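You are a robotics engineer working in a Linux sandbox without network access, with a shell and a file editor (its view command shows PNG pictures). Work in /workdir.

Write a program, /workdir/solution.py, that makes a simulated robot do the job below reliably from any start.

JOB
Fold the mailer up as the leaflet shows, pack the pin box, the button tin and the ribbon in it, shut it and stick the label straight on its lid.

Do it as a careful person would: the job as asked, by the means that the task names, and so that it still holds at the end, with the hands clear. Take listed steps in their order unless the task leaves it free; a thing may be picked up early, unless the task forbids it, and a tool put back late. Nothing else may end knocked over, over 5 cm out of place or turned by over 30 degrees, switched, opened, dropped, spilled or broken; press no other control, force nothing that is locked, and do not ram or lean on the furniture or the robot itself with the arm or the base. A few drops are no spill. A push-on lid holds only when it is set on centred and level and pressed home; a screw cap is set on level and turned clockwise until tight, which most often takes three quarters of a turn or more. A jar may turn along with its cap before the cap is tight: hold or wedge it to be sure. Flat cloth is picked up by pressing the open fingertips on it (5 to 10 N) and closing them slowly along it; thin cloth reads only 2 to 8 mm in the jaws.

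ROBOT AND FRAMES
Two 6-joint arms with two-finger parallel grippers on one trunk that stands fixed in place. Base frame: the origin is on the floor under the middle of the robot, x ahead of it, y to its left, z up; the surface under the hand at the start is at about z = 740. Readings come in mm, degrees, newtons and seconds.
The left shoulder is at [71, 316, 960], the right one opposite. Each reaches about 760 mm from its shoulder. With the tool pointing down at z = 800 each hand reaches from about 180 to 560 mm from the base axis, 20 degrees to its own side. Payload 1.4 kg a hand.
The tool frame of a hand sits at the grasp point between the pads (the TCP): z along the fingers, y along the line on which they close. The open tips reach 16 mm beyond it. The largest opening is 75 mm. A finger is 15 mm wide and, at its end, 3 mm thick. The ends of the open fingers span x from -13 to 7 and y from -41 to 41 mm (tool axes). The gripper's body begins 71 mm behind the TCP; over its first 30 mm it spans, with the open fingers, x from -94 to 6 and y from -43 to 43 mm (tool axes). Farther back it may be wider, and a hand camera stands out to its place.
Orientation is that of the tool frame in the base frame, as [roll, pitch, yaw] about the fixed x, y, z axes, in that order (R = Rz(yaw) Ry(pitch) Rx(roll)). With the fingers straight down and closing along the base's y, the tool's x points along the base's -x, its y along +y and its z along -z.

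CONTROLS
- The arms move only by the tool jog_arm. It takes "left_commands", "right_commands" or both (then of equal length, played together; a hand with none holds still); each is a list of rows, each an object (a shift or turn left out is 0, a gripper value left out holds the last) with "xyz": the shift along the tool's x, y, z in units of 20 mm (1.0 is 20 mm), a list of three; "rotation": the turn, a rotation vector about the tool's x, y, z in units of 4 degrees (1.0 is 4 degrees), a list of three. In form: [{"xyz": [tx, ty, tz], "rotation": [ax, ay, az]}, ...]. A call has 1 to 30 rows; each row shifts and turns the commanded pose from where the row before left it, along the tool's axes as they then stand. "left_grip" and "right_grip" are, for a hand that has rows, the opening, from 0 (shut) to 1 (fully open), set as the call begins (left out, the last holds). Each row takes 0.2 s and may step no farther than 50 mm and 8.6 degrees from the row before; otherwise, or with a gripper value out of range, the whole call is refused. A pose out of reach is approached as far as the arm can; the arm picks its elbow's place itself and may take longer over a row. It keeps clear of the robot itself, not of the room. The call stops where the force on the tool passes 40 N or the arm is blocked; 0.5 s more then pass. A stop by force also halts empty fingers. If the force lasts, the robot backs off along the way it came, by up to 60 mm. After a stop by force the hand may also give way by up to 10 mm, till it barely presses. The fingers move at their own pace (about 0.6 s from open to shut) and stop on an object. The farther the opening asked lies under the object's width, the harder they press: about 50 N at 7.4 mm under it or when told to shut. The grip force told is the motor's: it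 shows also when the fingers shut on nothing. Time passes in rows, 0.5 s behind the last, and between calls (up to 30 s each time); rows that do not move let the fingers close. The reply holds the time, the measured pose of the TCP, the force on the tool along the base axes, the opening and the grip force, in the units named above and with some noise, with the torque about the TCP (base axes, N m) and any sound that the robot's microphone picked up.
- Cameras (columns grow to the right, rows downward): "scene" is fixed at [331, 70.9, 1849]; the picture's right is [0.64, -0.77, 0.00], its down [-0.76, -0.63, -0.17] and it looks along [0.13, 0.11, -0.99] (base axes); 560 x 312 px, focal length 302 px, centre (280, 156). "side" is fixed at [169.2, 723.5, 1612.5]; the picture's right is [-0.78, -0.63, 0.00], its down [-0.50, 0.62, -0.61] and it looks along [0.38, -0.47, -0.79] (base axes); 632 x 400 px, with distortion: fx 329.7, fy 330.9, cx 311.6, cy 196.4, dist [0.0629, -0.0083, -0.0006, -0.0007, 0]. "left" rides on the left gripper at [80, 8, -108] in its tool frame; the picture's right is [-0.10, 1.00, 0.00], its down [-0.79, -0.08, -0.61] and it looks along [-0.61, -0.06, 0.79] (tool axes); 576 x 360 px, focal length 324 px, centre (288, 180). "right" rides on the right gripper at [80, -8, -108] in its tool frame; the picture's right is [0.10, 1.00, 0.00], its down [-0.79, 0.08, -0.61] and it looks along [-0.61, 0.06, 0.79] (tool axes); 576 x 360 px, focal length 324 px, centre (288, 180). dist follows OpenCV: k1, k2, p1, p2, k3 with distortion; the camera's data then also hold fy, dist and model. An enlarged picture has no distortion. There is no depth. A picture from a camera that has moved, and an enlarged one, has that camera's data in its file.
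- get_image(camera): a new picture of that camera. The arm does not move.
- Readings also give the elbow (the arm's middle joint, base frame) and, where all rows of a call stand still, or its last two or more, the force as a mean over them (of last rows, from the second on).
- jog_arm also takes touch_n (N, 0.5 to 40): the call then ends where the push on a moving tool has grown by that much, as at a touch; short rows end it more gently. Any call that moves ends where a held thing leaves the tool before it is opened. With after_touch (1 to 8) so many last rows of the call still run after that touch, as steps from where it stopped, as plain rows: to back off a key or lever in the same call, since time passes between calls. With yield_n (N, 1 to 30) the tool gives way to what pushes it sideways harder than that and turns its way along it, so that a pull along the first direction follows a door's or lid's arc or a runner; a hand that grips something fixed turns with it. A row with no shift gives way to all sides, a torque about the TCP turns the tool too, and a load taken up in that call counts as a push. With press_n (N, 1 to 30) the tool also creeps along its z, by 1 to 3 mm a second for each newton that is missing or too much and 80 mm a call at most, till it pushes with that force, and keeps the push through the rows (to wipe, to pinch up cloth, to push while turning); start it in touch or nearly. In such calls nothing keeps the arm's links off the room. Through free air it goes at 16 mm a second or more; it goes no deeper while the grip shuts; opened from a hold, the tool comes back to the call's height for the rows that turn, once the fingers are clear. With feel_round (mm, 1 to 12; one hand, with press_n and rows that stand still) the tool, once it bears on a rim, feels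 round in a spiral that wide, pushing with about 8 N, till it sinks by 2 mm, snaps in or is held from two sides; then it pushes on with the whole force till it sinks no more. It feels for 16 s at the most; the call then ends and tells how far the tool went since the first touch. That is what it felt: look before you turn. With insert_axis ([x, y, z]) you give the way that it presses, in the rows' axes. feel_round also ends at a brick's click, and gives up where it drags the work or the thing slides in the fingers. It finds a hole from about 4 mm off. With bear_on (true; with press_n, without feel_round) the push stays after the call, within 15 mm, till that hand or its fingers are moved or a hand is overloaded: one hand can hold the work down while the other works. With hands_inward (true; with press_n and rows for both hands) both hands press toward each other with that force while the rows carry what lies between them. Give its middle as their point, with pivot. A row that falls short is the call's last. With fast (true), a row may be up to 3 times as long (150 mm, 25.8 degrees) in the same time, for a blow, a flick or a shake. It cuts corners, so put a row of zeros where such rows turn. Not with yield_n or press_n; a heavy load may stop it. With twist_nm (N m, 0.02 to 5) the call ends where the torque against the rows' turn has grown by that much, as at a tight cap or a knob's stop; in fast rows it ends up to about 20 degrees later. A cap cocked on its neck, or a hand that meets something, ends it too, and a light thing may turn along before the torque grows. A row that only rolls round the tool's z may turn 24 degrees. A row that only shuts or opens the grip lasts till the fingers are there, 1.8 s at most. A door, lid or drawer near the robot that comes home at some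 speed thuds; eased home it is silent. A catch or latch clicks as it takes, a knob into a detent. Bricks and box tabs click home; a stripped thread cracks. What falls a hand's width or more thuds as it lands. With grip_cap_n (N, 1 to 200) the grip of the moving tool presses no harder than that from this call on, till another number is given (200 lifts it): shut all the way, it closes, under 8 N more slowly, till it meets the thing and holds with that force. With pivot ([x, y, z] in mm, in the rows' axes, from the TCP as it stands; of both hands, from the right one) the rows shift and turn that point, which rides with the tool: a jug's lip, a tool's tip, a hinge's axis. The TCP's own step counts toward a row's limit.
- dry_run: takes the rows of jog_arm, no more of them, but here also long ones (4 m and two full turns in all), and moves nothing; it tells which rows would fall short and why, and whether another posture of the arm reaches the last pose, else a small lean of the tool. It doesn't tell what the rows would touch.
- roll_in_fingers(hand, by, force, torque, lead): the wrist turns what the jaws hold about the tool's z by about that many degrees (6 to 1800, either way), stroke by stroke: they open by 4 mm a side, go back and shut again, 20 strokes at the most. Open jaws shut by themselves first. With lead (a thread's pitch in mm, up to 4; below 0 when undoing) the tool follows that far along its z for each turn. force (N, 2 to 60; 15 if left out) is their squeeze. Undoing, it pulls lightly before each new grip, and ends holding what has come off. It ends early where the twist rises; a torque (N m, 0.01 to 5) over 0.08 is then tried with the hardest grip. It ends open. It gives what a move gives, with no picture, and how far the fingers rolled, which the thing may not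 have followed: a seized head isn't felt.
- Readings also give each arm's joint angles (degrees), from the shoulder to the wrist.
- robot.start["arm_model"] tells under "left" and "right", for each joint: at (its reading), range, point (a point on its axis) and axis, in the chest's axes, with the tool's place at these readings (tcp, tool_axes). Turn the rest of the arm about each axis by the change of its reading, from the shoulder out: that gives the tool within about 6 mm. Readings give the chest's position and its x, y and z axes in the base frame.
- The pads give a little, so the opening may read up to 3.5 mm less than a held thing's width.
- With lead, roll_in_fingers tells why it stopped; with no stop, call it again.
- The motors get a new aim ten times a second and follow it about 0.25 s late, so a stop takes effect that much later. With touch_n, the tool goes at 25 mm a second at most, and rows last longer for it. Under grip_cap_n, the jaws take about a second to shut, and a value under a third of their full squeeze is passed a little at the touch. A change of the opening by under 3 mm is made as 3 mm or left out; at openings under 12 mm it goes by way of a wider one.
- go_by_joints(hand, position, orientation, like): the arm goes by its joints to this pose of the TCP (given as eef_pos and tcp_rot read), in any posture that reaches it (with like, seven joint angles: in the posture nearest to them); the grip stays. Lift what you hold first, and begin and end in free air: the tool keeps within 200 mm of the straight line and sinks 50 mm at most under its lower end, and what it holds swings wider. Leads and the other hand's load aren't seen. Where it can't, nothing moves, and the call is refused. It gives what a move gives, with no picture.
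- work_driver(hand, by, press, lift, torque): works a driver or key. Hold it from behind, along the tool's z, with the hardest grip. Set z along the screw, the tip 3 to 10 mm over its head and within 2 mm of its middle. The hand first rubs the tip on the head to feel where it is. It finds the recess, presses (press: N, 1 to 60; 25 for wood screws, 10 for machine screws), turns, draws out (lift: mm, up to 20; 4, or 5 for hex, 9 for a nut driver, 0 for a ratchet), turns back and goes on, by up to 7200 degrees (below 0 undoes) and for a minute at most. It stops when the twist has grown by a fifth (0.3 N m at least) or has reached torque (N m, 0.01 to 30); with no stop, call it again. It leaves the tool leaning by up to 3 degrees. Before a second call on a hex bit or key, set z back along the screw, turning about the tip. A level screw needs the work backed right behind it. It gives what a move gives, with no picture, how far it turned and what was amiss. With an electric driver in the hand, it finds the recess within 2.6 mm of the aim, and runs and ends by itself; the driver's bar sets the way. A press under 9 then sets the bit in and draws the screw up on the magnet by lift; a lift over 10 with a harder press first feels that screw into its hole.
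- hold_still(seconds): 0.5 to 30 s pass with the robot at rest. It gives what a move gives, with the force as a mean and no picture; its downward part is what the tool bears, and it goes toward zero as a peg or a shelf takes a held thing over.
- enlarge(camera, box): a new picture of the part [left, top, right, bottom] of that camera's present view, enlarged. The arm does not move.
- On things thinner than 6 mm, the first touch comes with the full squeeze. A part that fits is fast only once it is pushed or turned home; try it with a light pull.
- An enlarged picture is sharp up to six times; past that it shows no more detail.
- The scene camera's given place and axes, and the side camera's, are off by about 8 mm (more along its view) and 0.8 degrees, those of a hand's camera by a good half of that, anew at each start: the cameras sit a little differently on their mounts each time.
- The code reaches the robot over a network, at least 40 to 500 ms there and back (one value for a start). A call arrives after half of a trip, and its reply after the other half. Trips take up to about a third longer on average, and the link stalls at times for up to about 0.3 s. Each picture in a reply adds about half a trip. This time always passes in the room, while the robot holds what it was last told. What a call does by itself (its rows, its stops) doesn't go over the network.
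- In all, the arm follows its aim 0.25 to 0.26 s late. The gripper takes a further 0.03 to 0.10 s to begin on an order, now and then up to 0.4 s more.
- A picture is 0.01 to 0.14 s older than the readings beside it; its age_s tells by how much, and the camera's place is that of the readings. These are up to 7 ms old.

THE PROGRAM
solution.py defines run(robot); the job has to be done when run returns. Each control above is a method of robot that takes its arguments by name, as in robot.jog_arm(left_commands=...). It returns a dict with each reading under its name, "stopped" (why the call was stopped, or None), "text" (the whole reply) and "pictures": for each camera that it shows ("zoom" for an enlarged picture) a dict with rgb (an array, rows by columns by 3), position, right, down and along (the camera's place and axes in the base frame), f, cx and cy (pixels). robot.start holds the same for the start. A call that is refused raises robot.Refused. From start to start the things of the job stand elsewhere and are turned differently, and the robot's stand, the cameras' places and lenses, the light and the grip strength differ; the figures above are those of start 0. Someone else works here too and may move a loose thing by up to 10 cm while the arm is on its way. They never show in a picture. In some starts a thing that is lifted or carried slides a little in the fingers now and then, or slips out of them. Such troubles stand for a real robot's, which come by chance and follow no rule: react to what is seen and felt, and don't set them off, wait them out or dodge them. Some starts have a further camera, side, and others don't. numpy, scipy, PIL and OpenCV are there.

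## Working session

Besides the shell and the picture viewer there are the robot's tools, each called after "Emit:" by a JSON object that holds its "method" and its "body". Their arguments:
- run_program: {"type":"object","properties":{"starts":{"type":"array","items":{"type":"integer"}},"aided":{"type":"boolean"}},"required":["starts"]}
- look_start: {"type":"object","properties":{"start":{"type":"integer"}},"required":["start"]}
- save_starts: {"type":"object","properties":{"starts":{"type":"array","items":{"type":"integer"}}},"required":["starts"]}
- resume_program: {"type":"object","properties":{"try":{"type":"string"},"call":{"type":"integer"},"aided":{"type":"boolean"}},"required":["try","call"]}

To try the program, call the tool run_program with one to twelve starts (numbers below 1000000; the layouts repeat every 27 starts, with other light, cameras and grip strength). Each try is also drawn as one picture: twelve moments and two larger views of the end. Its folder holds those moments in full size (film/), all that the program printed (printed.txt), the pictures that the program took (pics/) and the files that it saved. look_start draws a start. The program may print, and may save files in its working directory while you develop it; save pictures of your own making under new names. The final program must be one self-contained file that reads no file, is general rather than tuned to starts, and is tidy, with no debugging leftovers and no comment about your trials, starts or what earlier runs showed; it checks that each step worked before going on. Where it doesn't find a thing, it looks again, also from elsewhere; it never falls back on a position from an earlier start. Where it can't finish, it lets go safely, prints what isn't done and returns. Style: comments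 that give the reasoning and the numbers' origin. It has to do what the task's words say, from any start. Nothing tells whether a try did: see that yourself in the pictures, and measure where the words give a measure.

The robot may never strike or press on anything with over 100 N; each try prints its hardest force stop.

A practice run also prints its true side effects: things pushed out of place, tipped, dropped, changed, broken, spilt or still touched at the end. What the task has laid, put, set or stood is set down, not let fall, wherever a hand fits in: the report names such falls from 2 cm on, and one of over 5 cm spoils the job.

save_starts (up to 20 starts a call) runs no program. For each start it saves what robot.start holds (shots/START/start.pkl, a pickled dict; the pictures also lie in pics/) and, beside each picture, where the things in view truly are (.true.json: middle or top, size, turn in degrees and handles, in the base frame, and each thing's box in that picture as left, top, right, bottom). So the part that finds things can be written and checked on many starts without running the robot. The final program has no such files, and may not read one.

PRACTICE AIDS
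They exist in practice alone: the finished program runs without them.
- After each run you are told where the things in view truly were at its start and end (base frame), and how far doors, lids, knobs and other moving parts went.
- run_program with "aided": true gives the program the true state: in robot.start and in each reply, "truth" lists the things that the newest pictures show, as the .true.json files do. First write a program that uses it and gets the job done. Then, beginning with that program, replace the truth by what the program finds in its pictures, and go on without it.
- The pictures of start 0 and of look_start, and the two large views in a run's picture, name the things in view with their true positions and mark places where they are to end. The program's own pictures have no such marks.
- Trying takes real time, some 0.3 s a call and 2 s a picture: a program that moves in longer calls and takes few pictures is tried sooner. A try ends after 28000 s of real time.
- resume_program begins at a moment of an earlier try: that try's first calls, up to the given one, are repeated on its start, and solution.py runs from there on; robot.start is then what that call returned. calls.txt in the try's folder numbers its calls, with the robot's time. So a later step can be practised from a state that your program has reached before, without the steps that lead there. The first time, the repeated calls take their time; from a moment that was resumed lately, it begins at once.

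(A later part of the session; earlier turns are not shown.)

View /workdir/m1.png

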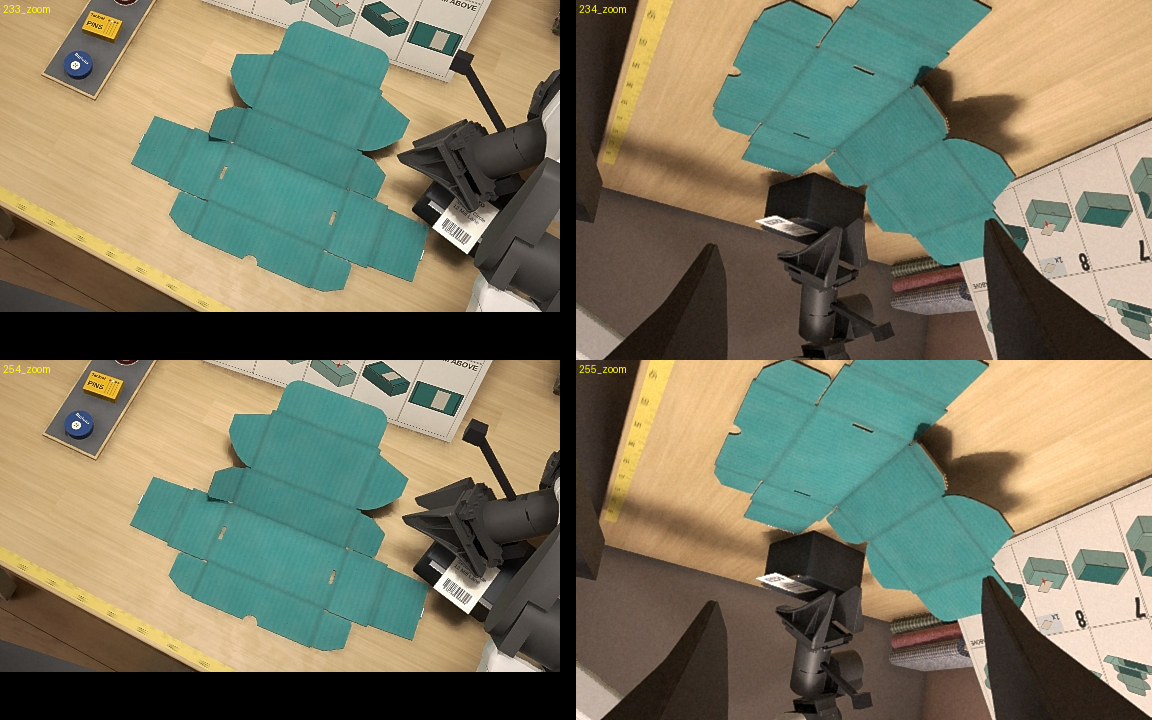

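```bash
cd /workdir && head -20 runs/088_start307/log.txt | cut -c1-200; cat src/cal.py src/find.py
```

```text
calibrated True [343.7 -50.2] -106.7 0.99
scene 0.76 [ -3.3   1.8 -18.5] corr [-4.4  3.4  0. ] 0.32
  (68) label scene 0.52 at [ 207. -192.  815.] by [-1.  -2.3  3.2] err [-224.1  175.5] -75.6
  (70) pin box scene 0.82 at [596. 224. 748.] by [-0.5  0.5 -4.1] err [ 0.7 -0.7] 0.2
  (72) button tin scene 0.64 at [519. 238. 748.] by [-1.3 -0.7  0. ] err [1.1 0.1] -0.0
  (74) ribbon scene 0.84 at [672. 211. 748.] by [ 0.5 -0.5  0. ] err [ 0.3 -1.3] 0.0
  (75) board scene 0.45 at [596. 224. 740.] by [ 0.  -0.5  1.1] 
SAVED k00 call 76
== lift the right back ear #0 call 76 real 134 cpu 12
  * 1.5 right -1 {deg: 60, tilt: 8} 
  <80> 0.42 at [344. -50.] -107 err 0.2 0.1 0.1 
  [91] tipped tip [82.8 71.9  8.2] w 41.6 f [ -0.6   0.1 -20.4]: lbe=59 | M 5.9 -0.3 -0.6 
  <97> 0.57 at [342. -56.] -107 err 0.2 -0.2 0.0 | lbe=31
== fold up the back wall #0 call 97 real 174 cpu 13
  * 27.8 left -1 (16, 1, array([[12, 73], [55, 42]])) reach:5 table:5
  <101> 0.65 at [342. -56.] -107 err 0.2 -0.2 0.0 
  [108] held tip [101.   38.8  45. ] w 2.1 f [-3.3  4.9 -8.8]: B=62 lbe=53 | M -11.4 -31.8 -13.5 
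  <115> 0.41 at [318. -40.] -119 err 0.4 0.1 -0.0 | B=32 lbe=31
  <119> 0.51 at [319. -40.] -119 err 0.2 0.0 0.1 | B=32 lbe=31
== fold up the back wall #1 call 119 real 238 cpu 18


# ---------------------------------------------------------------------------------------------- getting ready

def view_postures(bench, arm, count=9):
    """Postures in which the hand's camera shows much of the blank's outline, with the joints as unlike as can be."""
    rng, found, M, space = np.random.default_rng(0), [], bench.mailer.M, bench.space(bench.mailer)
    for _ in range(5000):
        T = pose(apply(M, rng.uniform([-130, -110, 105], [130, 110, 180])), lean(*rng.uniform(0, [360, 48, 360])))
        eye, sight = apply(T, LENS), T[:3, :3] @ vec(-0.45, 0, 0.89)
        hit = apply(inv(M), eye + sight * (TABLE - eye[2]) / sight[2])
        if sight[2] < -0.6 and np.hypot(hit[0], hit[1] - 40) < 100 and eye[2] > TABLE + 215 and len(found) < 80:
            q, left = arm.solve(T)
            # With the elbow bent by less than this, the views are up to a centimetre off what the others tell.
            if left < 0.5 and q[2] > 48 and arm.room(q) > 6 and min(space.margins(Shape(arm, q, 75)).values()) > 12:
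                found.append(q)
    if len(found) < count:
        raise Trouble(f'the {arm.name} hand cannot get a view of the blank')
    qs, chosen = np.array(found) / vec(15, 15, 25, 20, 20, 60), [0]
    while len(chosen) < count:
        chosen.append(np.argmax(np.linalg.norm(qs[:, None] - qs[chosen], axis=2).min(1)))
    return sorted((found[i] for i in chosen), key=lambda q: q[5])


def find_blank(bench, blank):
    """The flat blank, the table and the leaflet, as the scene camera has them."""
    for camera in bench.viewpoints():
        if camera == 'scene':
            pic = bench.body.look(camera)
            M, share = blank.find(pic)
            if share > 0.65:
                bench.table, foot = table_and_leaflet(pic, M)
                bench.widen(*[y for y in range(-900, 900, 10) if bench.on_top(450, y)])
                if foot is not None:
                    bench.things['leaflet'] = Thing(foot @ pose(10 * Y, turn(X, -25)), (520, 10, 330), 16)
                return M
    raise Trouble('the flat mailer is nowhere to be seen')


def calibrate(bench):
    """The readings are degrees off, the scene camera by centimetres. The flat blank is a known target for both."""
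    body, blank = bench.body, Blank()
    bench.mailer = Mailer(find_blank(bench, blank))
    for _ in range(3):
        bench.rest(*body.arms)
        bench.mailer, views = Mailer(find_blank(bench, blank)), {arm: [] for arm in body.arms}
        for arm in body.arms:
            for q in view_postures(bench, arm):
                bench.travel(arm, q, 75)
                body.wait()
                views[arm].append(body.look(arm.name))
            bench.rest(arm)
        unmoved = np.dot(gap(bench.mailer.M, find_blank(bench, blank)), (1, 3)) < 8
        M, errors, misfit = adjust(blank, views, bench.mailer.M)
        print('calibrated', unmoved, M[:2, 3].round(1), round(heading(M[:, 0]), 1), round(misfit, 2)) #dev
        if unmoved and misfit < 2.5:
            break
    else:
        raise Trouble('the views of the flat mailer do not agree')
    for arm, e in zip(views, errors):
        arm.offset, arm.mount, arm.base = arm.corrected(e)
    pic = body.close_up('scene', bench.mailer.points(PANELS))
    bench.mailer, pic.doubts = Mailer(M), vec(8, 8, 16, 1, 1, 1)
    _, _, (body.overhead,) = RIM.fit(bench.mailer, np.full(len(PANELS) + 3, 1e-3), [pic])
    calibrated(bench, pic, _) #dev
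    find_blank(bench, blank)


def find_label(bench, likely=None):
    """The label's pose, with y toward the end that is still on the feeder: the free one faces the worker."""
    T = bench.find('label', likely)
    T = T @ pose(0 * Z, turn(Z, 180 * (T[0, 1] < 0)))
    bench.things['feeder'] = Thing(T @ pose(vec(0, 31, -SIZES['feeder'][2])), SIZES['feeder'])
    bench.widen(*bench.things['feeder'].T[1, 3] + (-150, 150))
    return T


def find_items(bench, **likely):
    """Each item, on the table or in the mailer."""
    for name in ITEMS:
        T = likely.get(name, bench.where(name))
        if name in likely or name not in bench.packed:
            bench.note_item(name, bench.find(name, T))
        else:       # it was seen in the mailer before, and may lie under another one by now
            bench.uncover(T[:3, 3])
            seen = bench.inspect(name, 'scene', T)
            bench.note_item(name, T if seen is None else seen)


def find_board(bench):
    """It lies under the row of items."""
    a, b = max(itertools.combinations([bench.things[name].T[:3, 3] for name in ITEMS], 2), key=lambda pair: np.linalg.norm(pair[0] - pair[1]))
    outline = Outline('board', bench.body.look('scene'), on_table(*(a + b)[:2] / 2, heading(b - a) + 90))
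    x, score = outline.refine(np.zeros(3), 50, 30)
    inspected(bench, 'board', 'scene', outline, x, score) #dev
    bench.things['board'] = Thing(outline.placed(x * (score > 0.3)), SIZES['board'], 4)


def get_ready(bench):
    calibrate(bench)
    find_label(bench)
    find_items(bench)
    find_board(bench)
    for name in ITEMS:
        bench.note_item(name, bench.standing(name, bench.where(name)))
    bench.ground = TABLE


# ---------------------------------------------------------------------------------------------- seeing the other things

ITEMS = {'pin box': (56, 36, 16), 'button tin': (45, 45, 16), 'ribbon': (48, 48, 16)}
SIZES = {**ITEMS, 'label': (55, 80, 0), 'board': (100, 230, 8), 'feeder': (120, 142, 75)}
# What each thing has more of than its surroundings, from the logarithms of red, green and blue: these keep their
# differences in light and shadow. The clipping leaves out the wood's own yellow and the card's blue.
MARKS = {'pin box': lambda r, g, b: np.maximum((r + g) / 2 - b, 0.5),
         'button tin': lambda r, g, b: np.maximum(b - g, 0.05),
         'ribbon': lambda r, g, b: np.minimum(r, b),
         'label': lambda r, g, b: np.minimum(r, b),
         'board': lambda r, g, b: b - r,
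         'anything packed': lambda r, g, b: np.maximum(r, (r + b) / 2) - g}     # under the lamp, glare bleaches their colours
CLEARLY = 0.42          # in a close-up, this share of its outline stands out if the thing is there


def on_card(T):
    return np.isclose(T[2, 3], TABLE + CARD)


class Outline:
    """Finds a thing of known size that stands on the plane of the frame F, by the contrast across its outline."""

    def __init__(self, name, pic, F):
        look = 'anything packed' if on_card(F) else name
        self.pic, self.F, self.size, self.mark = pic, F, vec(*SIZES[name]), MARKS[look](*pic.logs)
        self.round = self.size[0] == self.size[1]
        self.wall = self.size[2] * (look not in ('ribbon', 'board'))        # the others have their mark on their sides too
        if self.round:
            self.out = np.array([way(deg) for deg in range(0, 360, 9)])
            self.points = self.out * self.size / 2
        else:
            self.out = np.repeat([X, Y, -X, -Y], 10, axis=0)
            self.points = (self.out + cross(self.out, Z) * np.tile(np.linspace(-0.85, 0.85, 10), 4)[:, None]) * self.size / 2

    def shown(self, pts):
        px = self.pic.pixels(apply(self.F, pts)) - 0.5
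        return ndimage.map_coordinates(self.mark, [px[..., 1], px[..., 0]], order=1, mode='nearest')

    def scores(self, poses, step):
        """For each x, y, yaw: the share of the outline that stands out over this step (mm)."""
        c, s = (f(poses[:, 2])[:, None, None] for f in (cos, sin))
        pts, out = (c * a - s * cross(a, Z) for a in (self.points, self.out))
        pts = pts + poses[:, None] * vec(1, 1, 0) + self.size[2] * Z
        pts -= self.wall * Z * (((apply(inv(self.F), self.pic.T[:3, 3]) - pts) * out).sum(2, keepdims=True) > 0)
        contrast = self.shown(pts - step * out) - self.shown(pts + step * out)
        return (contrast / (np.abs(contrast) + 0.15)).mean(1)

    def refine(self, x, reach, sway=90):
        """The best x, y, yaw within reach (mm) and sway (degrees) of x, and its score."""
        for step in (5, 2.5, 1.2, 0.5):
            turned = np.degrees(2 * step / self.size.max())
            grid = [by * np.arange(-np.ceil(far / by), np.ceil(far / by) + 1) for far, by in ((reach, step), (reach, step), (sway * (not self.round), turned))]
            poses = x + np.array(list(itertools.product(*grid)))
            x, reach, sway = poses[self.scores(poses, max(step, 1.5)).argmax()], 1.5 * step, 1.5 * turned
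        return x, self.scores(x[None], 3)[0]

    def candidates(self, *reach, count=3):
        """Likely poses within reach (along x and y) of the frame's origin, the best first."""
        poses = np.array(list(itertools.product(*[np.arange(-far, far + 1, 7.0) for far in reach], [0])))
        scores = np.max([self.scores(poses + yaw * Z, 9) for yaw in ([0] if self.round else (0, 45, 90, 135))], axis=0)
        found = []
        for _ in range(3 * count):
            best = poses[scores.argmax()]
            scores[np.linalg.norm(poses - best, axis=1) < 40] = -9
            found.append(self.refine(best, 10))
        return [x for x, score in sorted(found, key=lambda pair: -pair[1])[:count] if score > CLEARLY / 3]

    def placed(self, x):
        return self.F @ pose(x * vec(1, 1, 0), turn(Z, x[2]))


def largest(mask):
    _, parts, stats, _ = cv2.connectedComponentsWithStats(np.uint8(mask))
    return np.uint8(parts == 1 + np.argmax(np.r_[stats[1:, 4], 0]))


def table_and_leaflet(pic, M):
    """The corners of the table as far as it shows, and the foot of the leaflet, which leans back behind the blank."""
    r, g, b = pic.logs
    card, k = largest(pic.tealness()[0] > 0.2), np.ones((3, 3), np.uint8)
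    beside = (cv2.dilate(card, k, iterations=8) > cv2.dilate(card, k, iterations=2)) & (r - b > 0.3)
    warm, bright = np.median((r - b)[beside]), np.median(g[beside])
    wood = cv2.morphologyEx(np.uint8((r - b > warm - 0.2) & (g > bright - 0.3)), cv2.MORPH_OPEN, k)
    flat = pic.on_level(np.dstack(np.meshgrid(*map(np.arange, pic.size))) + 0.5, TABLE)
    table = cv2.convexHull(np.float32(flat[largest(wood | cv2.dilate(card, k, iterations=2)) > 0][:, :2]))
    paper = (r - b < warm - 0.17) & (r > g - 0.06) & (g > bright - 0.25) & (flat[..., 0] > M[0, 3] + 100) & (np.abs(flat[..., 1] - M[1, 3]) < 600)
    sheet = flat[largest(cv2.morphologyEx(np.uint8(paper), cv2.MORPH_OPEN, k)) > 0]
    if len(sheet) < 500:
        return table, None
    corners = cv2.approxPolyDP(cv2.convexHull(np.float32(sheet[:, :2])), 9, True)[:, 0]
    feet = [on_table(*(a + c) / 2, heading(c - a)) for a, c in zip(corners, np.roll(corners, -1, 0)) if a[1] - c[1] > 200]
    return table, min(feet, key=lambda T: T[0, 3], default=None)
```

```bash
cd /workdir && ./pv 2 1 088_start307/67 088_start307/68; grep -h " label " runs/08[4-8]*/log.txt | awk '{print $3,$4}' | sort | tr '\n' ';'; grep -h " label " runs/088*/log.txt | cut -c1-120 | head -40; cat src/label.py
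```

```text
fold up;fold up;fold up;pack the;pack the;pack the;pack the;pack the;raise the;raise the;right 0.89;right 0.89;right 0.89;right 0.89;right 0.89;roll the;scene 0.51;scene 0.52;scene 0.76;scene 0.76;scene 0.78;scene 0.78;scene 0.80;scene 0.81;scene 0.81;scene 0.83;scene 0.85;scene 0.85;scene 0.85;scene 0.85;scene 0.86;scene 0.87;scene 0.87;scene 0.87;scene 0.87;scene 0.87;scene 0.88;scene 0.88;scene 0.88;scene 0.88;scene 0.88;scene 0.88;scene 0.88;scene 0.88;scene 0.88;scene 0.88;scene 0.88;scene 0.88;scene 0.88;scene 0.88;scene 0.88;scene 0.88;scene 0.89;scene 0.89;scene 0.89;scene 0.89;scene 0.89;scene 0.89;scene 0.89;scene 0.89;scene 0.89;scene 0.90;scene 0.90;scene 0.90;scene 0.90;the label;the label;the label;the label;the label;the label;the label;the label;the label;the label;  (67) label scene 0.88 at [ 549. -219.  815.] by [0. 0. 0.] err [-0.1  0.4] -0.6
== lay the label on the lid #0 call 961 real 1978 cpu 107
  (962) label scene 0.88 at [ 549. -219.  815.] by [ 0.   0.  -0.7] err [-0.1  0.4] -1.3
  (966) label right 0.89 at [ 545. -223.  815.] by [ 1.7 -4.3  1.4] err [-3.4 -2.9] 0.2
  (979) label scene 0.78 at [438.  99. 863.] by [-2.5  1.3 -1.7] err [-0.5 -0.1] -1.0
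  (1005) label scene 0.89 at [432.  95. 802.] by [0.  0.  0.7] err [ 0.4 -0.5] -0.4
== stick the label down straight #0 call 1006 real 2090 cpu 111
  (1025) label scene 0.88 at [432.  95. 802.] by [ 0.  -0.5  0.7] err [ 0.3 -0.5] -0.4
  (67) label scene 0.87 at [ 437. -292.  815.] by [ 0.  -0.5 -0.7] err [ 0.  -0.3] -0.6
Not done: pack the pin box, pack the button tin, pack the ribbon, fold the right lid wing, fold the left lid wing, fold 
  (68) label scene 0.81 at [ 575. -275.  815.] by [ 0.   0.5 -0.1] err [-0.7 -0.2] 0.1
Not done: pack the ribbon, fold the right lid wing, fold the left lid wing, fold the tuck flap, shut the lid, lay the la
  (70) label scene 0.88 at [ 415. -268.  815.] by [0. 0. 0.] err [0.7 0. ] 0.3
== lay the label on the lid #0 call 1216 real 2392 cpu 138
  (1217) label scene 0.88 at [ 415. -268.  815.] by [0. 0. 0.] err [0.7 0. ] 0.3
  (1223) label right 0.89 at [ 415. -268.  815.] by [-0.5  0.   0. ] err [0.8 0.5] 0.3
  (1236) label scene 0.78 at [438.  87. 866.] by [-1.3  1.8 -1. ] err [0.6 0.7] -0.5
  (1264) label scene 0.88 at [428.  83. 802.] by [ 2.  -1.8  0. ] err [1.2 0.5] -0.3
== stick the label down straight #0 call 1265 real 2497 cpu 143
  (1284) label scene 0.88 at [427.  83. 802.] by [ 2.  -1.8  0. ] err [0.7 0.5] -0.3
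  (67) label scene 0.89 at [ 500. -339.  815.] by [ 0.   0.5 -0.7] err [ 0.1 -0.6] -0.7
== lay the label on the lid #0 call 1135 real 2234 cpu 128
  (1136) label scene 0.89 at [ 500. -339.  815.] by [0. 0. 0.] err [ 0.1 -0.6] -0.7
  (1144) label right 0.89 at [ 501. -339.  815.] by [-0.7  0.7  0.7] err [ 1.1 -0.3] 0.1
  (1158) label scene 0.80 at [402.  50. 867.] by [ 1.7 -0.7  0. ] err [ 0.6 -0.8] 0.6
  (1186) label scene 0.90 at [395.  52. 802.] by [ 0.5  1.2 -0.7] err [ 0.4 -1. ] 0.0
== stick the label down straight #0 call 1187 real 2333 cpu 130
  (1206) label scene 0.90 at [395.  52. 802.] by [ 0.   0.7 -0.7] err [-0.  -0.6] 0.0
  (67) label scene 0.87 at [ 566. -117.  815.] by [0.5 0.5 0. ] err [ 0.1 -0.2] 0.1
Not done: fold up the back wall, lift the right inner wall, lift the left inner wall, fold up the front wall, fold in th
  (68) label scene 0.85 at [ 452. -219.  815.] by [0.  0.5 1. ] err [-1.2 -1. ] -0.2
Not done: roll the left inner wall over, pack the pin box, pack the button tin, pack the ribbon, fold the right lid wing
  (68) label scene 0.52 at [ 207. -192.  815.] by [-1.  -2.3  3.2] err [-224.1  175.5] -75.6
Not done: fold up the back wall, lift the right inner wall, lift the left inner wall, fold up the front wall, fold in th
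  (67) label scene 0.88 at [ 540. -342.  815.] by [0. 0. 0.] err [0.9 0.5] -0.6
== lay the label on the lid #0 call 962 real 2164 cpu 115
  (963) label scene 0.88 at [ 540. -342.  815.] by [0. 0. 0.] err [0.9 0.5] -0.6
  (971) label right 0.89 at [ 540. -341.  815.] by [0.  0.7 0.7] err [1.5 0.7] 0.1
  (984) label scene 0.76 at [410.  16. 869.] by [-0.5 -0.7  0. ] err [-0.   0.4] 0.3
  (1011) label scene 0.89 at [402.  13. 802.] by [ 1.3  0.  -0.7] err [0.8 0.4] -0.7


# ---------------------------------------------------------------------------------------------- the label

BITE = 13               # how far the jaws reach over the label's free end, of the 20 mm that overhang the feeder
DROOP = 4               # degrees by which it hangs below the line of the fingers


def by_label(F, y, z, dip, camera, width=0):
    """The fingers point along the label (its frame is F), dipping by dip; the arm does not reach it with level ones."""
    return Key(apply(F, (0, y, z)), F[:3, :3] @ turn(X, -dip) @ axes(Y, camera * X), width)


def on_label(arms, places, width, **ranges):
    """The fingertips press on the label at each of these places (v), lifting in between."""
    def make(toward, tilt, roll):
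        R = lean(toward, tilt, toward + roll)
        downs = [Key((0, v, LID_TOP + 6 * sin(tilt)), R, width) for v in places]
        keys = [key for down in downs for key in (down.moved(9 * Z), down, down.moved(0, push=-12 * Z), down, down.moved(9 * Z))]
        return [keys[0].back(45)] + keys + [keys[-1].back(45)]

    return variants(arms, make, ['lid'], **ranges)


def label_on_lid(bench):
    """The label's pose on the lid, or None if it is not seen there."""
    F = bench.mailer.M @ pose(LID_TOP * Z)
    for camera in ('scene', 'left', 'right'):
        T = bench.inspect('label', camera, F, 40)
        if T is not None:
            return inv(F) @ T


class LayLabel(Step):
    """One hand peels the label off the feeder and lays it on the lid, far end first. The other pins it down there,
    or its glue would keep it on the finger."""
    tries, laid = 3, False

    def done(self):
        return self.laid

    def look(self):
        super().look()
        self.laid = label_on_lid(self.bench) is not None

    def takes(self, T):
        def make(dip, camera, T=T):
            F = inv(self.bench.mailer.M) @ T
            opened = by_label(F, BITE - 40, 0, dip, camera, 30)
            return [opened.back(45), opened] + [by_label(F, BITE - 40 + y, z, dip, camera) for y, z in ((0, 0), (5, 25), (14, 50), (0, 90))]

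        strokes = variants(self.bench.body.arms, make, ['feeder'], side=1, dip=around(30, 5, 0, 6), camera={1: 0, -1: 0.5})
        for stroke in strokes:
            stroke.cost += max(0, stroke.arm.side * T[1, 3] / 40)
        return strokes

    @staticmethod
    def plan_laying(arm, camera, bench):
        def make(dip, camera, slip=np.eye(4)):
            F, free = pose(LID_TOP * Z), 80 - BITE
            touch = vec(38 - free * cos(dip + DROOP), free * sin(dip + DROOP))
            keys = [by_label(F, *place, dip, camera) for place in (touch + (0, 40), touch + (0, 8), touch, (BITE - 38, 19), (BITE - 41, 6))]
            keys = [key.moved(key.R @ slip[:3, 3], R=key.R @ slip[:3, :3]) for key in keys]
            return keys + [keys[-1].moved(vec(0, v, z), width=10) for v, z in ((0, 3), (-45, 8), (-50, 45))]

        def helpers(other):
            return on_label([other], (25, 2), 0, toward=around(35, 15, 2, 1), tilt=around(38, 8, 1, 1), roll=around(-40, 20, 1, 1))

        return bench.plan_pair(variants([arm], make, ['lid', 'front wall', 'tuck flap'], side=1, dip=around(35, 5, 1, 4), camera={camera: 0}), helpers)

    def attempt(self):
        bench = self.bench
        T = find_label(bench, bench.things['feeder'].T @ pose(-31 * Y))
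        take, = strokes_of(bench.plan(self.takes(T)))
        lay, helper = make_room(bench, functools.partial(self.plan_laying, take.arm, take.how['camera']))
        take.revise()
        self.lay(lay, helper, self.peel(take, T))

    def peel(self, take, T):
        """Gives the label's pose in the tool's frame."""
        bench, arm = self.bench, take.arm
        bench.rest(bench.body.other(arm))
        bench.approach(take)
        bench.body.settle(arm)
        T = bench.inspect('label', arm.name, T, 10, 10)
        if T is None:
            raise Moved('the label was moved')
        take.revise(T=T)
        _, around_it, shut, *peeling = take.keys
        bench.poise(take, around_it)
        bench.go(take, *[shut] * 4)
        bench.go(take, *peeling, mm=4)
        return inv(pose(0 * Z, axes(Y, take.how['camera'] * X))) @ pose(0 * Z, turn(X, -DROOP)) @ pose((40 - BITE) * Y)

    def lay(self, lay, helper, held):
        bench, arm = self.bench, lay.arm
        for _ in range(3):
            try:
                bench.begin(lay, load=40)
                break
            except Moved:
                lay, helper = strokes_of(self.plan_laying(arm, lay.how['camera'], bench))
        bench.body.settle(arm)
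        # Against the teal lid the label shows well, and with that how it really sits in the jaws.
        seen = (bench.inspect('label', camera, arm.now @ held, 14, 25) for camera in ('scene', helper.arm.name))
        T = next((T for T in seen if T is not None), None)
        if T is None:
            raise Trouble('the label is not in the jaws')
        lay.revise(slip=held @ inv(T) @ arm.now)
        bench.poise(lay, lay.keys[1])
        bench.go(lay, *lay.keys[2:5], mm=3)
        lpeek(bench, lay, 'down') #dev
        bench.approach(helper)
        bench.poise(helper, helper.keys[1])
        bench.go(helper, *helper.keys[2:9], mm=4)
        bench.go(lay, *[lay.keys[5]] * 3, lay.keys[6], mm=3)
        bench.go(lay, lay.keys[7])
        bench.go(helper, *helper.keys[9:], mm=8)


class PressLabel(Step):
    """Two fingertips press the label down from end to end."""
    tries, pressed, straight = 2, False, False

    def done(self):
        return self.pressed and self.straight

    def look(self):
        super().look()
        T = label_on_lid(self.bench)
        self.straight = T is not None and abs(wrap(heading(T[:, 0]), 180)) < 8 and np.hypot(*T[:2, 3]) < 15

    def plan(self, bench):
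        return bench.plan(on_label(bench.body.arms, (34, 22, 10, -2, -14, -25, -33), 30, toward={-90: 0}, tilt=around(10, 8, 1, 2), roll={0: 0}))

    def do(self, stroke):
        self.bench.begin(stroke)
        self.bench.poise(stroke, stroke.keys[1])
        self.bench.go(stroke, *stroke.keys[2:], mm=8)
        self.pressed = True
```

View /workdir/m1.png

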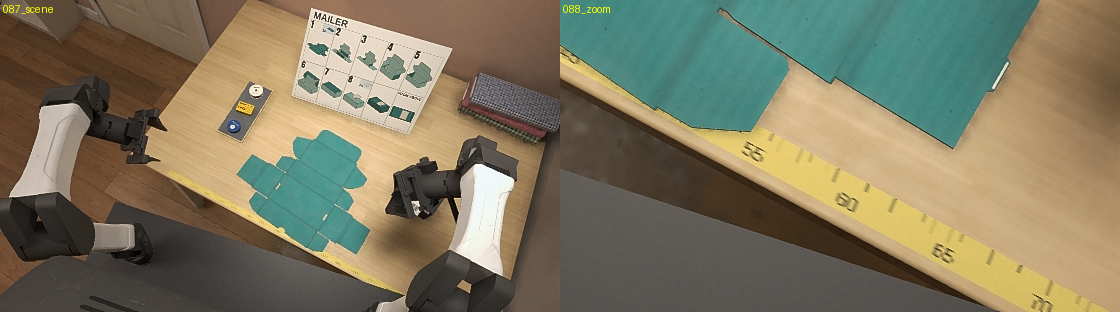

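```bash
cd /workdir && grep " label scene 0.51" runs/08*/log.txt | cut -c1-140; X='[rl][fb]e' W=170 ./lf 088_start306 "roll the right" | head -48; echo; X='[rl][fb]e|[RL][OTI]' W=170 ./lf 088_start299 "pack the pin" | head -70; cat src/pack.py
```

```text
runs/085_start201/log.txt:  (68) label scene 0.51 at [ 374. -471.  815.] by [-13.7 -11.7 -84.4] err [-4.7 30.8] 6.1
== roll the right inner wall over #0 call 693
 * 5 right 1 {pitch: 42, v: 15} card:3 touched:5
 * 5 left -1 {u: 55, tilt: 42} card:4
 TROUBLE the right arm cannot reach its work
 <736> 0.39 at [461 248] -76 | F=84 B=79 RO=53(84) LO=47 RT=38 RI=68(71) LI=23
== roll the right inner wall over #1 call 736
 * 5 right 1 {pitch: 42, v: 15} card:1 touched:6
 * 5 left -1 {u: 55, tilt: 42} card:5
 TROUBLE the right arm cannot reach its work
 <770> 0.36 at [459 250] -76 | F=83 B=84 RO=52 LO=46 RT=38 RI=68(71) LI=23
== roll the right inner wall over #2 call 770
 * 13 right 1 {pitch: 42, v: 15} card:-3 touched:5
 * 13 left -1 {u: 55, tilt: 42} card:4
 TROUBLE the right arm cannot reach its work
 <805> 0.37 at [460 256] -75 | F=85(81) B=84(87) RO=50 LO=46 RT=34(26) RI=64(71) LI=23
== roll the right inner wall over #3 call 805
 * 17 right 1 {pitch: 36, v: -1} card:-3 touched:4
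 * 17 left -1 {u: 55, tilt: 42} card:4
 TROUBLE the right arm cannot reach its work
 <835> 0.36 at [485 277] -74 | F=83 B=89 RO=88(83) LO=46 RT=80(21) RI=100(94) LI=23
== roll the left inner wall over #0 call 836
 here inf free 4 best 4 after 0
 * move [425 120] -90 x1 left -1 {u: 55, tilt: 34} card:9
 <857> 0.34 at [429 124] -89 | F=81 B=84 RO=88 LO=46 RT=80(4) RI=100(76) LI=23
 * 3 left -1 {pitch: 42, v: 15} card:4 touched:4
 * 3 right 1 {u: 45, tilt: 42} card:9
 TROUBLE the mailer was moved
 <868> 0.35 at [426 128] -92 | F=81 B=84 RO=88(52) LO=46 RT=80(4) RI=100(76) LI=23
== roll the left inner wall over #0 call 868
 * 3 left -1 {pitch: 42, v: 15} card:4 touched:4
 * 3 right 1 {u: 45, tilt: 42} card:9
 TROUBLE the mailer was moved
 <879> 0.35 at [423 133] -95 | F=81 B=84 RO=88(52) LO=46 RT=81(4) RI=101(76) LI=23
== roll the left inner wall over #0 call 879
 * 3 left -1 {pitch: 42, v: 15} card:4 touched:5
 * 3 right 1 {u: 45, tilt: 42} card:10
 TROUBLE the mailer was moved
 <890> 0.35 at [420 140] -98 | F=81 B=84 RO=88(52) LO=46 RT=81(4) RI=101(76) LI=23
== roll the left inner wall over #0 call 890
 * 3 left -1 {pitch: 42, v: 15} card:4 touched:5
 * 3 right 1 {u: 45, tilt: 42} card:10
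 TROUBLE the mailer was moved
 <901> 0.33 at [416 146] -102 | F=80 B=84 RO=88(52) LO=46 RT=80(4) RI=100(76) LI=23
== roll the left inner wall over #0 call 901
 * 3 left -1 {pitch: 42, v: 15} card:4 touched:4
 * 3 right 1 {u: 45, tilt: 42} card:9
 TROUBLE the mailer was moved
 <912> 0.31 at [412 153] -106 | F=81 B=84 RO=88(52) LO=46 RT=81(4) RI=101(76) LI=23

== pack the pin box #0 call 637
 (638) pin box scene 0.74 at [395 347 748] by [0 0 0] err [-0 -0] 0.4
 (639) button tin scene 0.64 at [449 403 748] by [0 0 0] err [-0 0] 0.0
 (640) ribbon scene 0.84 at [340 290 748] by [0 0 0] err [-0 0 ] 0.0
 * 2 left 1 {place: [50, -1], tilt: 0, roll: 0} card:3
 * 0 left 1 {turned: 180, tilt: 34} 
 (648) pin box left 0.78 at [397 345 748] by [2 -0 2 ] err [0 -1] 2.4
 [672] down [48 0 12] tip [45 -4 11] w 35 f [1 1 -3]: F=90 B=89 | M 0 1 0.0
 <678> 0.50 at [414 -45] -101 | F=90 B=89
 (679) pin box scene 0.57 at [390 -90 743] by [-15 2 1] err [-8 2] 2.5
 (680) button tin scene 0.64 at [449 403 748] by [0 0 0] err [-0 0] 0.0
 (681) ribbon scene 0.83 at [340 290 748] by [0 0 0] err [-0 0 ] 0.0
== pack the pin box #1 call 681
 * 2 right 1 {place: [50, -1], tilt: 0, roll: 0} card:3
 * 7 right 1 {turned: 180, tilt: 24} card:0
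 [710] down [48 0 12] tip [51 -3 12] w 36 f [-0 1 -2]: F=90 B=89 | M -0 -1 0.2
 <716> 0.51 at [413 -45] -101 | F=90 B=89
 (717) pin box scene 0.48 at [395 -106 743] by [-8 -13 92] err [-11 -8] -89.6
 (718) button tin scene 0.64 at [449 403 748] by [0 0 0] err [-0 0] 0.0
 (719) ribbon scene 0.83 at [340 290 748] by [0 0 0] err [-0 0 ] 0.0
== pack the pin box #2 call 719
 * staged right 1 {turned: 90, tilt: 24} card:-5
 * staged right 1 {spot: [186, -1, 0], toward: -140} 
 (733) stopped in row 6 (right hand): the force on the tool passed its limit at 40 N (the readings are from after the stop)
 TROUBLE an arm was stopped on its way
 <742> 0.51 at [419 -45] -101 | F=90 B=89
 (743) pin box scene 0.48 at [403 -107 743] by [-0 -2 1] err [-10 -7] -88.7
 (744) button tin scene 0.64 at [449 403 748] by [0 0 0] err [-0 0] 0.0
 (745) ribbon scene 0.83 at [340 290 748] by [0 0 0] err [-0 0 ] 0.0
== pack the button tin #0 call 746
 * 3 left 1 {place: [-47, -4], tilt: 0, roll: 0} card:2
 * 0 left 1 {turned: 105, tilt: 33} 
 (754) button tin left 0.65 at [450 398 748] by [1 -5 0 ] err [0 -4] 0.0
 [780] down [-46 -2 12] tip [-45 -4 14 ] w 44 f [-0 0 -1]: F=90 B=90 | M -0 0 0.2
 <786> 0.48 at [418 -45] -101 | F=91 B=89
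 (787) pin box scene 0.48 at [393 -96 743] by [9 10 88] err [-19 3] -0.0
 (788) button tin scene 0.61 at [420 -0 743] by [-3 3 0 ] err [-1 0] 0.0
 (789) ribbon scene 0.83 at [341 290 748] by [0 0 0 ] err [0 0] 0.0
== pack the ribbon #0 call 790
 * 6 left 1 {place: [-2, 21], tilt: 0, roll: -3} things:0 card:5
 * 0 left 1 {turned: 105, tilt: 43} 
 (797) ribbon left 0.79 at [342 288 748] by [1 -2 0 ] err [1 -2 ] 0.0
 [818] down [-1 23 10] tip [1 22 10] w 47 f [-0 0 -1]: F=90 B=90 | M -0 0 0.1
 <824> 0.47 at [418 -46] -101 | F=90 B=89
 (825) pin box scene 0.47 at [402 -107 743] by [-10 9 91] err [-10 -7] -89.0
 (826) button tin scene 0.52 at [416 8 743] by [6 7 0 ] err [-2 1] 0.0
 (827) ribbon scene 0.33 at [434 -48 743] by [-2 4 0 ] err [-1 0] 0.0
 (829) ribbon scene 0.34 at [405 -104 743] by [3 -3 0 ] err [-30 -55] -0.0
 (830) ribbon scene 0.49 at [421 6 743] by [3 -1 0 ] err [-14 54] -0.0
== pack the ribbon #1 call 830
 * 2 left 1 {place: [-2, 18], tilt: 0, roll: 0} things:3 card:4
 * 8 left 1 {turned: 180, tilt: 33} things:1 card:-0
 [857] down [-2 20 9] tip [4 30 30] w 43 f [0 3 -7]: F=90 B=89 | M -0 2 0.9
 <863> 0.46 at [419 -46] -101 | F=90 B=89
 (864) pin box scene 0.40 at [397 -97 743] by [-9 -8 -90] err [-17 3] 0.9
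 (865) button tin scene 0.15 at [427 16 743] by [11 -6 0 ] err [-15 66] 0.0
 (866) ribbon scene 0.29 at [439 -46 743] by [0 3 0 ] err [-0 1] -0.0
 (868) ribbon scene 0.35 at [407 -104 743] by [3 -5 0 ] err [-32 -57] -0.0
 (869) ribbon scene 0.48 at [166 -438 740] by [2 -2 0 ] err [-273 -390] -0.0
== pack the ribbon #2 call 869
 * 2 left 1 {place: [-2, 18], tilt: 0, roll: 0} things:3 card:4
 TROUBLE the hands have no room for it
 <872> 0.46 at [419 -46] -101 | F=91 B=89
 (873) pin box scene 0.39 at [397 -97 743] by [-9 -8 -89] err [-17 3] 2.0
 (874) button tin scene 0.14 at [426 16 743] by [11 -5 0 ] err [-16 66] 0.0
 (876) ribbon scene 0.31 at [166 -417 740] by [0 20 0 ] err [-273 -369] -0.0
 (878) ribbon scene 0.35 at [407 -105 743] by [3 -5 0 ] err [-32 -57] -0.0
 (879) ribbon scene 0.29 at [438 -48 743] by [6 -2 0 ] err [-1 -0] -0.0
 (880) ribbon scene 0.43 at [169 -107 740] by [1 0 0 ] err [-270 -59] -0.0
== pack the ribbon #3 call 880


# ---------------------------------------------------------------------------------------------- packing

# In a zigzag (u, v), which leaves room for the fingertips between them and 10 mm for the lid's wings at the ends.
SLOTS = {'pin box': (50, -1), 'button tin': (-47, -4), 'ribbon': (-2, 18)}
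GENTLE = 9              # N; several times what these things weigh, and far from denting them


def clasp(foot, toward, tilt, width, roll=0):
    """The jaws around a thing whose foot is at this place, their tips 2 mm above what it stands on."""
    point = (2 + 6 * sin(abs(tilt))) * Z + (2 - 6 * sin(tilt)) * way(toward)
    R = turn(way(toward), roll)
    return Key(foot + R @ point + width / 2 * sin(abs(roll)) * Z, R @ lean(toward, tilt, toward), width)


def tilt_inside(v):
    """Only a hand that leans over the front wall by about this much fits in between that wall and the lid."""
    return 34.5 + 0.45 * v


def out_of_mailer(key):
    return 90 * unit(1.4 * Z - key.R[:, 2])


def put_keys(key, out):
    return [key.moved(out), key.moved(0.6 * out), key.moved(0.25 * out), key] + [key.moved(t * out, width=key.width + 6) for t in (0, 0.5, 1)]


class Pack(Step):
    """Takes an item into the mailer. If it cannot be gripped as that needs, it is first set down nearer by and turned."""
    tries = 6

    def __init__(self, bench, name):
        super().__init__(bench, 'pack the ' + name)
        self.name, self.size, self.likely, self.tidied = name, ITEMS[name], {}, 0
        self.round = self.size[0] == self.size[1]

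    def done(self):
        """In the mailer, and neither where the wings and the flap come down nor in the way of the next item."""
        if self.name not in self.bench.packed:
            return False
        T = self.bench.packed[self.name].T
        half = vec(*self.size) / 2 if self.round else np.abs(T[:3, :3]) @ self.size / 2
        clear = abs(T[0, 3]) + half[0] < 74 and T[1, 3] - half[1] > -39
        in_place = (np.abs(T[:2, 3] - SLOTS[self.name]) < (8, 14)).all() or len(self.bench.packed) == len(ITEMS)
        return clear and in_place or self.tidied >= 2

    def look(self):
        super().look()
        find_items(self.bench, **self.likely)
        self.likely = {}

    def picks(self, bench, arms, tilts, turns):
        def make(turned, tilt):
            T, inside = inv(bench.mailer.M) @ bench.where(self.name), self.name in bench.packed
            key = clasp(T[:3, 3], heading(T[:, 0]) + turned, tilt, self.size[turned % 180 == 0], inside * T[0, 3] / 4)
            opened, out = key.moved(0, width=min(75, key.width + (11 if inside else 24))), out_of_mailer(key) if inside else 45 * Z
            return [opened.moved(out), opened.moved(0.5 * out), opened, key, key.moved(out)]

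        turns = range(0, 360, 15) if self.round else turns
        return variants(arms, make, [self.name, 'board'], side=1, turned=dict.fromkeys(turns, 0), tilt=tilts)

    def puts_in_mailer(self, arm):
        """Near a side wall the hand leans away from that too, as the fingers thicken upward; the thing then lands on its
        edge and settles by 5 mm. Where no place on the floor is left, it goes on top of the others."""
        def make(place, tilt, roll):
            roll += place[0] / 4
            key = clasp(vec(*place, CARD + self.size[2] * taken(place)), -90 - roll / 3, tilt_inside(place[1]) + tilt, self.size[1], roll)
            return put_keys(key, out_of_mailer(key))

        def taken(place):
            return any(np.hypot(*thing.T[:2, 3] - place) < 22 for name, thing in self.bench.packed.items() if name != self.name)

        places = [(u + du, v + dv) for u, v in SLOTS.values() for du, dv in ((0, 0), (-3, 0), (3, 0), (0, -4), (0, 3))]
        places = {place: np.hypot(*vec(*place) - SLOTS[self.name]) ** 0.5 + 12 * taken(place) for place in places if abs(place[0]) + self.size[1] / 2 < 72}
        return variants([arm], make, [self.name], side=1, place=places, tilt=around(0, 3, 1, 1, 0.3), roll=around(0, 3, 1, 1))

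    def puts_on_table(self, pick):
        """To a free place between the thing and the mailer, and turned so that it can be taken as packing needs it."""
        bench, M = self.bench, self.bench.mailer.M
        start = apply(inv(M), bench.where(self.name)[:3, 3]) * vec(1, 1, 0)
        taken = np.vstack([thing.points for other, thing in bench.things.items() if other != self.name] + [bench.mailer.points(PANELS)])
        spots = [t * start + (1 - t) * vec(np.sign(start[0]) * u, 0, 0) for t in (0.1, 0.3, 0.5) for u in (150, 200, 250, 320)]
        spots = {tuple(spot): 0 for spot in spots if np.linalg.norm((taken - apply(M, spot))[:, :2], axis=1).min() > 55}

        def make(spot, toward):
            return put_keys(clasp(vec(*spot), toward, pick.how['tilt'], pick.keys[3].width), 40 * Z)

        towards = around(-90, 20, 4, 4) if pick.how['turned'] % 180 == 0 else {-140: 0, -40: 0, -160: 1, -20: 1}
        return variants([pick.arm], make, [self.name], side=1, spot=spots, toward=towards)

    def attempt(self):
        def direct(arm):
            return bench.plan(self.picks(bench, [arm], around(tilt_inside(SLOTS[self.name][1]), 5, 3, 3, 1.5), (0, 180)))

        bench = self.bench
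        self.tidied += self.name in bench.packed
        if not bench.packed and not self.made:
            find_items(bench)
        # An arm that reaches far across the other's side has little strength and aim left.
        across = bench.where(self.name)[1, 3] / 60
        score, arm = best_of([(direct(arm)[0] + max(0, arm.side * across), arm) for arm in bench.body.arms])
        staged = NO_PLAN
        if score > 12:
            for first, pick in bench.ranked(self.picks(bench, bench.body.arms, around(18, 6, 6, 6, 0.3), (0, 90, 180, 270)), {}, 3):
                staged = best_of([staged] + [(12 + first + second, pick, put) for second, put in bench.ranked(self.puts_on_table(pick), {})])
        if staged[0] < score:
            note('staged', *staged[1:]) #dev
            return self.do(*staged[1:])
        put, = make_room(bench, lambda supposed: supposed.plan(self.puts_in_mailer(arm)))
        self.do(*strokes_of(direct(arm)), put)

    def do(self, pick, put):
        bench, arm = self.bench, pick.arm
        bench.rest(bench.body.other(arm))
        bench.approach(pick)
        bench.body.settle(arm)
        T = bench.where(self.name)
        if self.name not in bench.packed:
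            seen = bench.inspect(self.name, arm.name, T, 10, 12)
            if seen is None:
                raise Moved(f'the {self.name} was moved')
            # From so low the camera judges well what lies across its view, but not how far off it is.
            across = unit(arm.now[:3, 1] * vec(1, 1, 0))
            T = shifted(T, across * ((seen - T)[:3, 3] @ across))
            bench.note_item(self.name, T)
            pick.revise()
        _, near, around_it, shut, up = pick.keys
        bench.poise(pick, near)
        bench.go(pick, around_it, mm=8)
        bench.go(pick, *[shut] * 7, squeeze=75, grip_cap_n=GENTLE)
        if abs(arm.width - shut.width + 1) > 4:
            raise Trouble(f'the jaws missed the {self.name}')
        bench.go(pick, up, squeeze=75)
        bench.note_item(self.name, None)
        self.likely = {self.name: put.keys[3].placed(bench.mailer.M, 1)[0] @ inv(shut.placed(bench.mailer.M, 1)[0]) @ T}
        planned = bench.mailer
        try:
            bench.begin(put, load=1)
        except Trouble:
            # Back to where it came from, rather than let it fall.
            pick.keys = [key.moved(0, carried=inv(bench.mailer.M) @ planned.M) for key in put_keys(shut, up.point - shut.point)]
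            bench.approach(pick, load=1)
            self.set_down(pick)
            raise
        self.set_down(put)

    def set_down(self, put):
        bench, keys = self.bench, put.keys
        for key in keys[1:3]:
            if put.arm.width < 8:
                raise Trouble(f'the {self.name} slipped out of the jaws')
            bench.poise(put, key, squeeze=75)
        bench.go(put, *[keys[3].moved(-2 * Z, push=-1.5 * Z)] * 2, mm=6, squeeze=75)
        peek(bench, f'down {keys[3].point}', put) #dev
        bench.go(put, *[keys[4].moved(-2 * Z, push=-1.5 * Z)] * 3, *keys[5:])
```

```bash
cd /workdir && ./pv 3 0.9 088_start299/679 088_start299/717 088_start299/827 088_start306/833 088_start306/834 088_start306/835 088_start306/855 088_start306/856 088_start306/857
```

```text
(no output)
```

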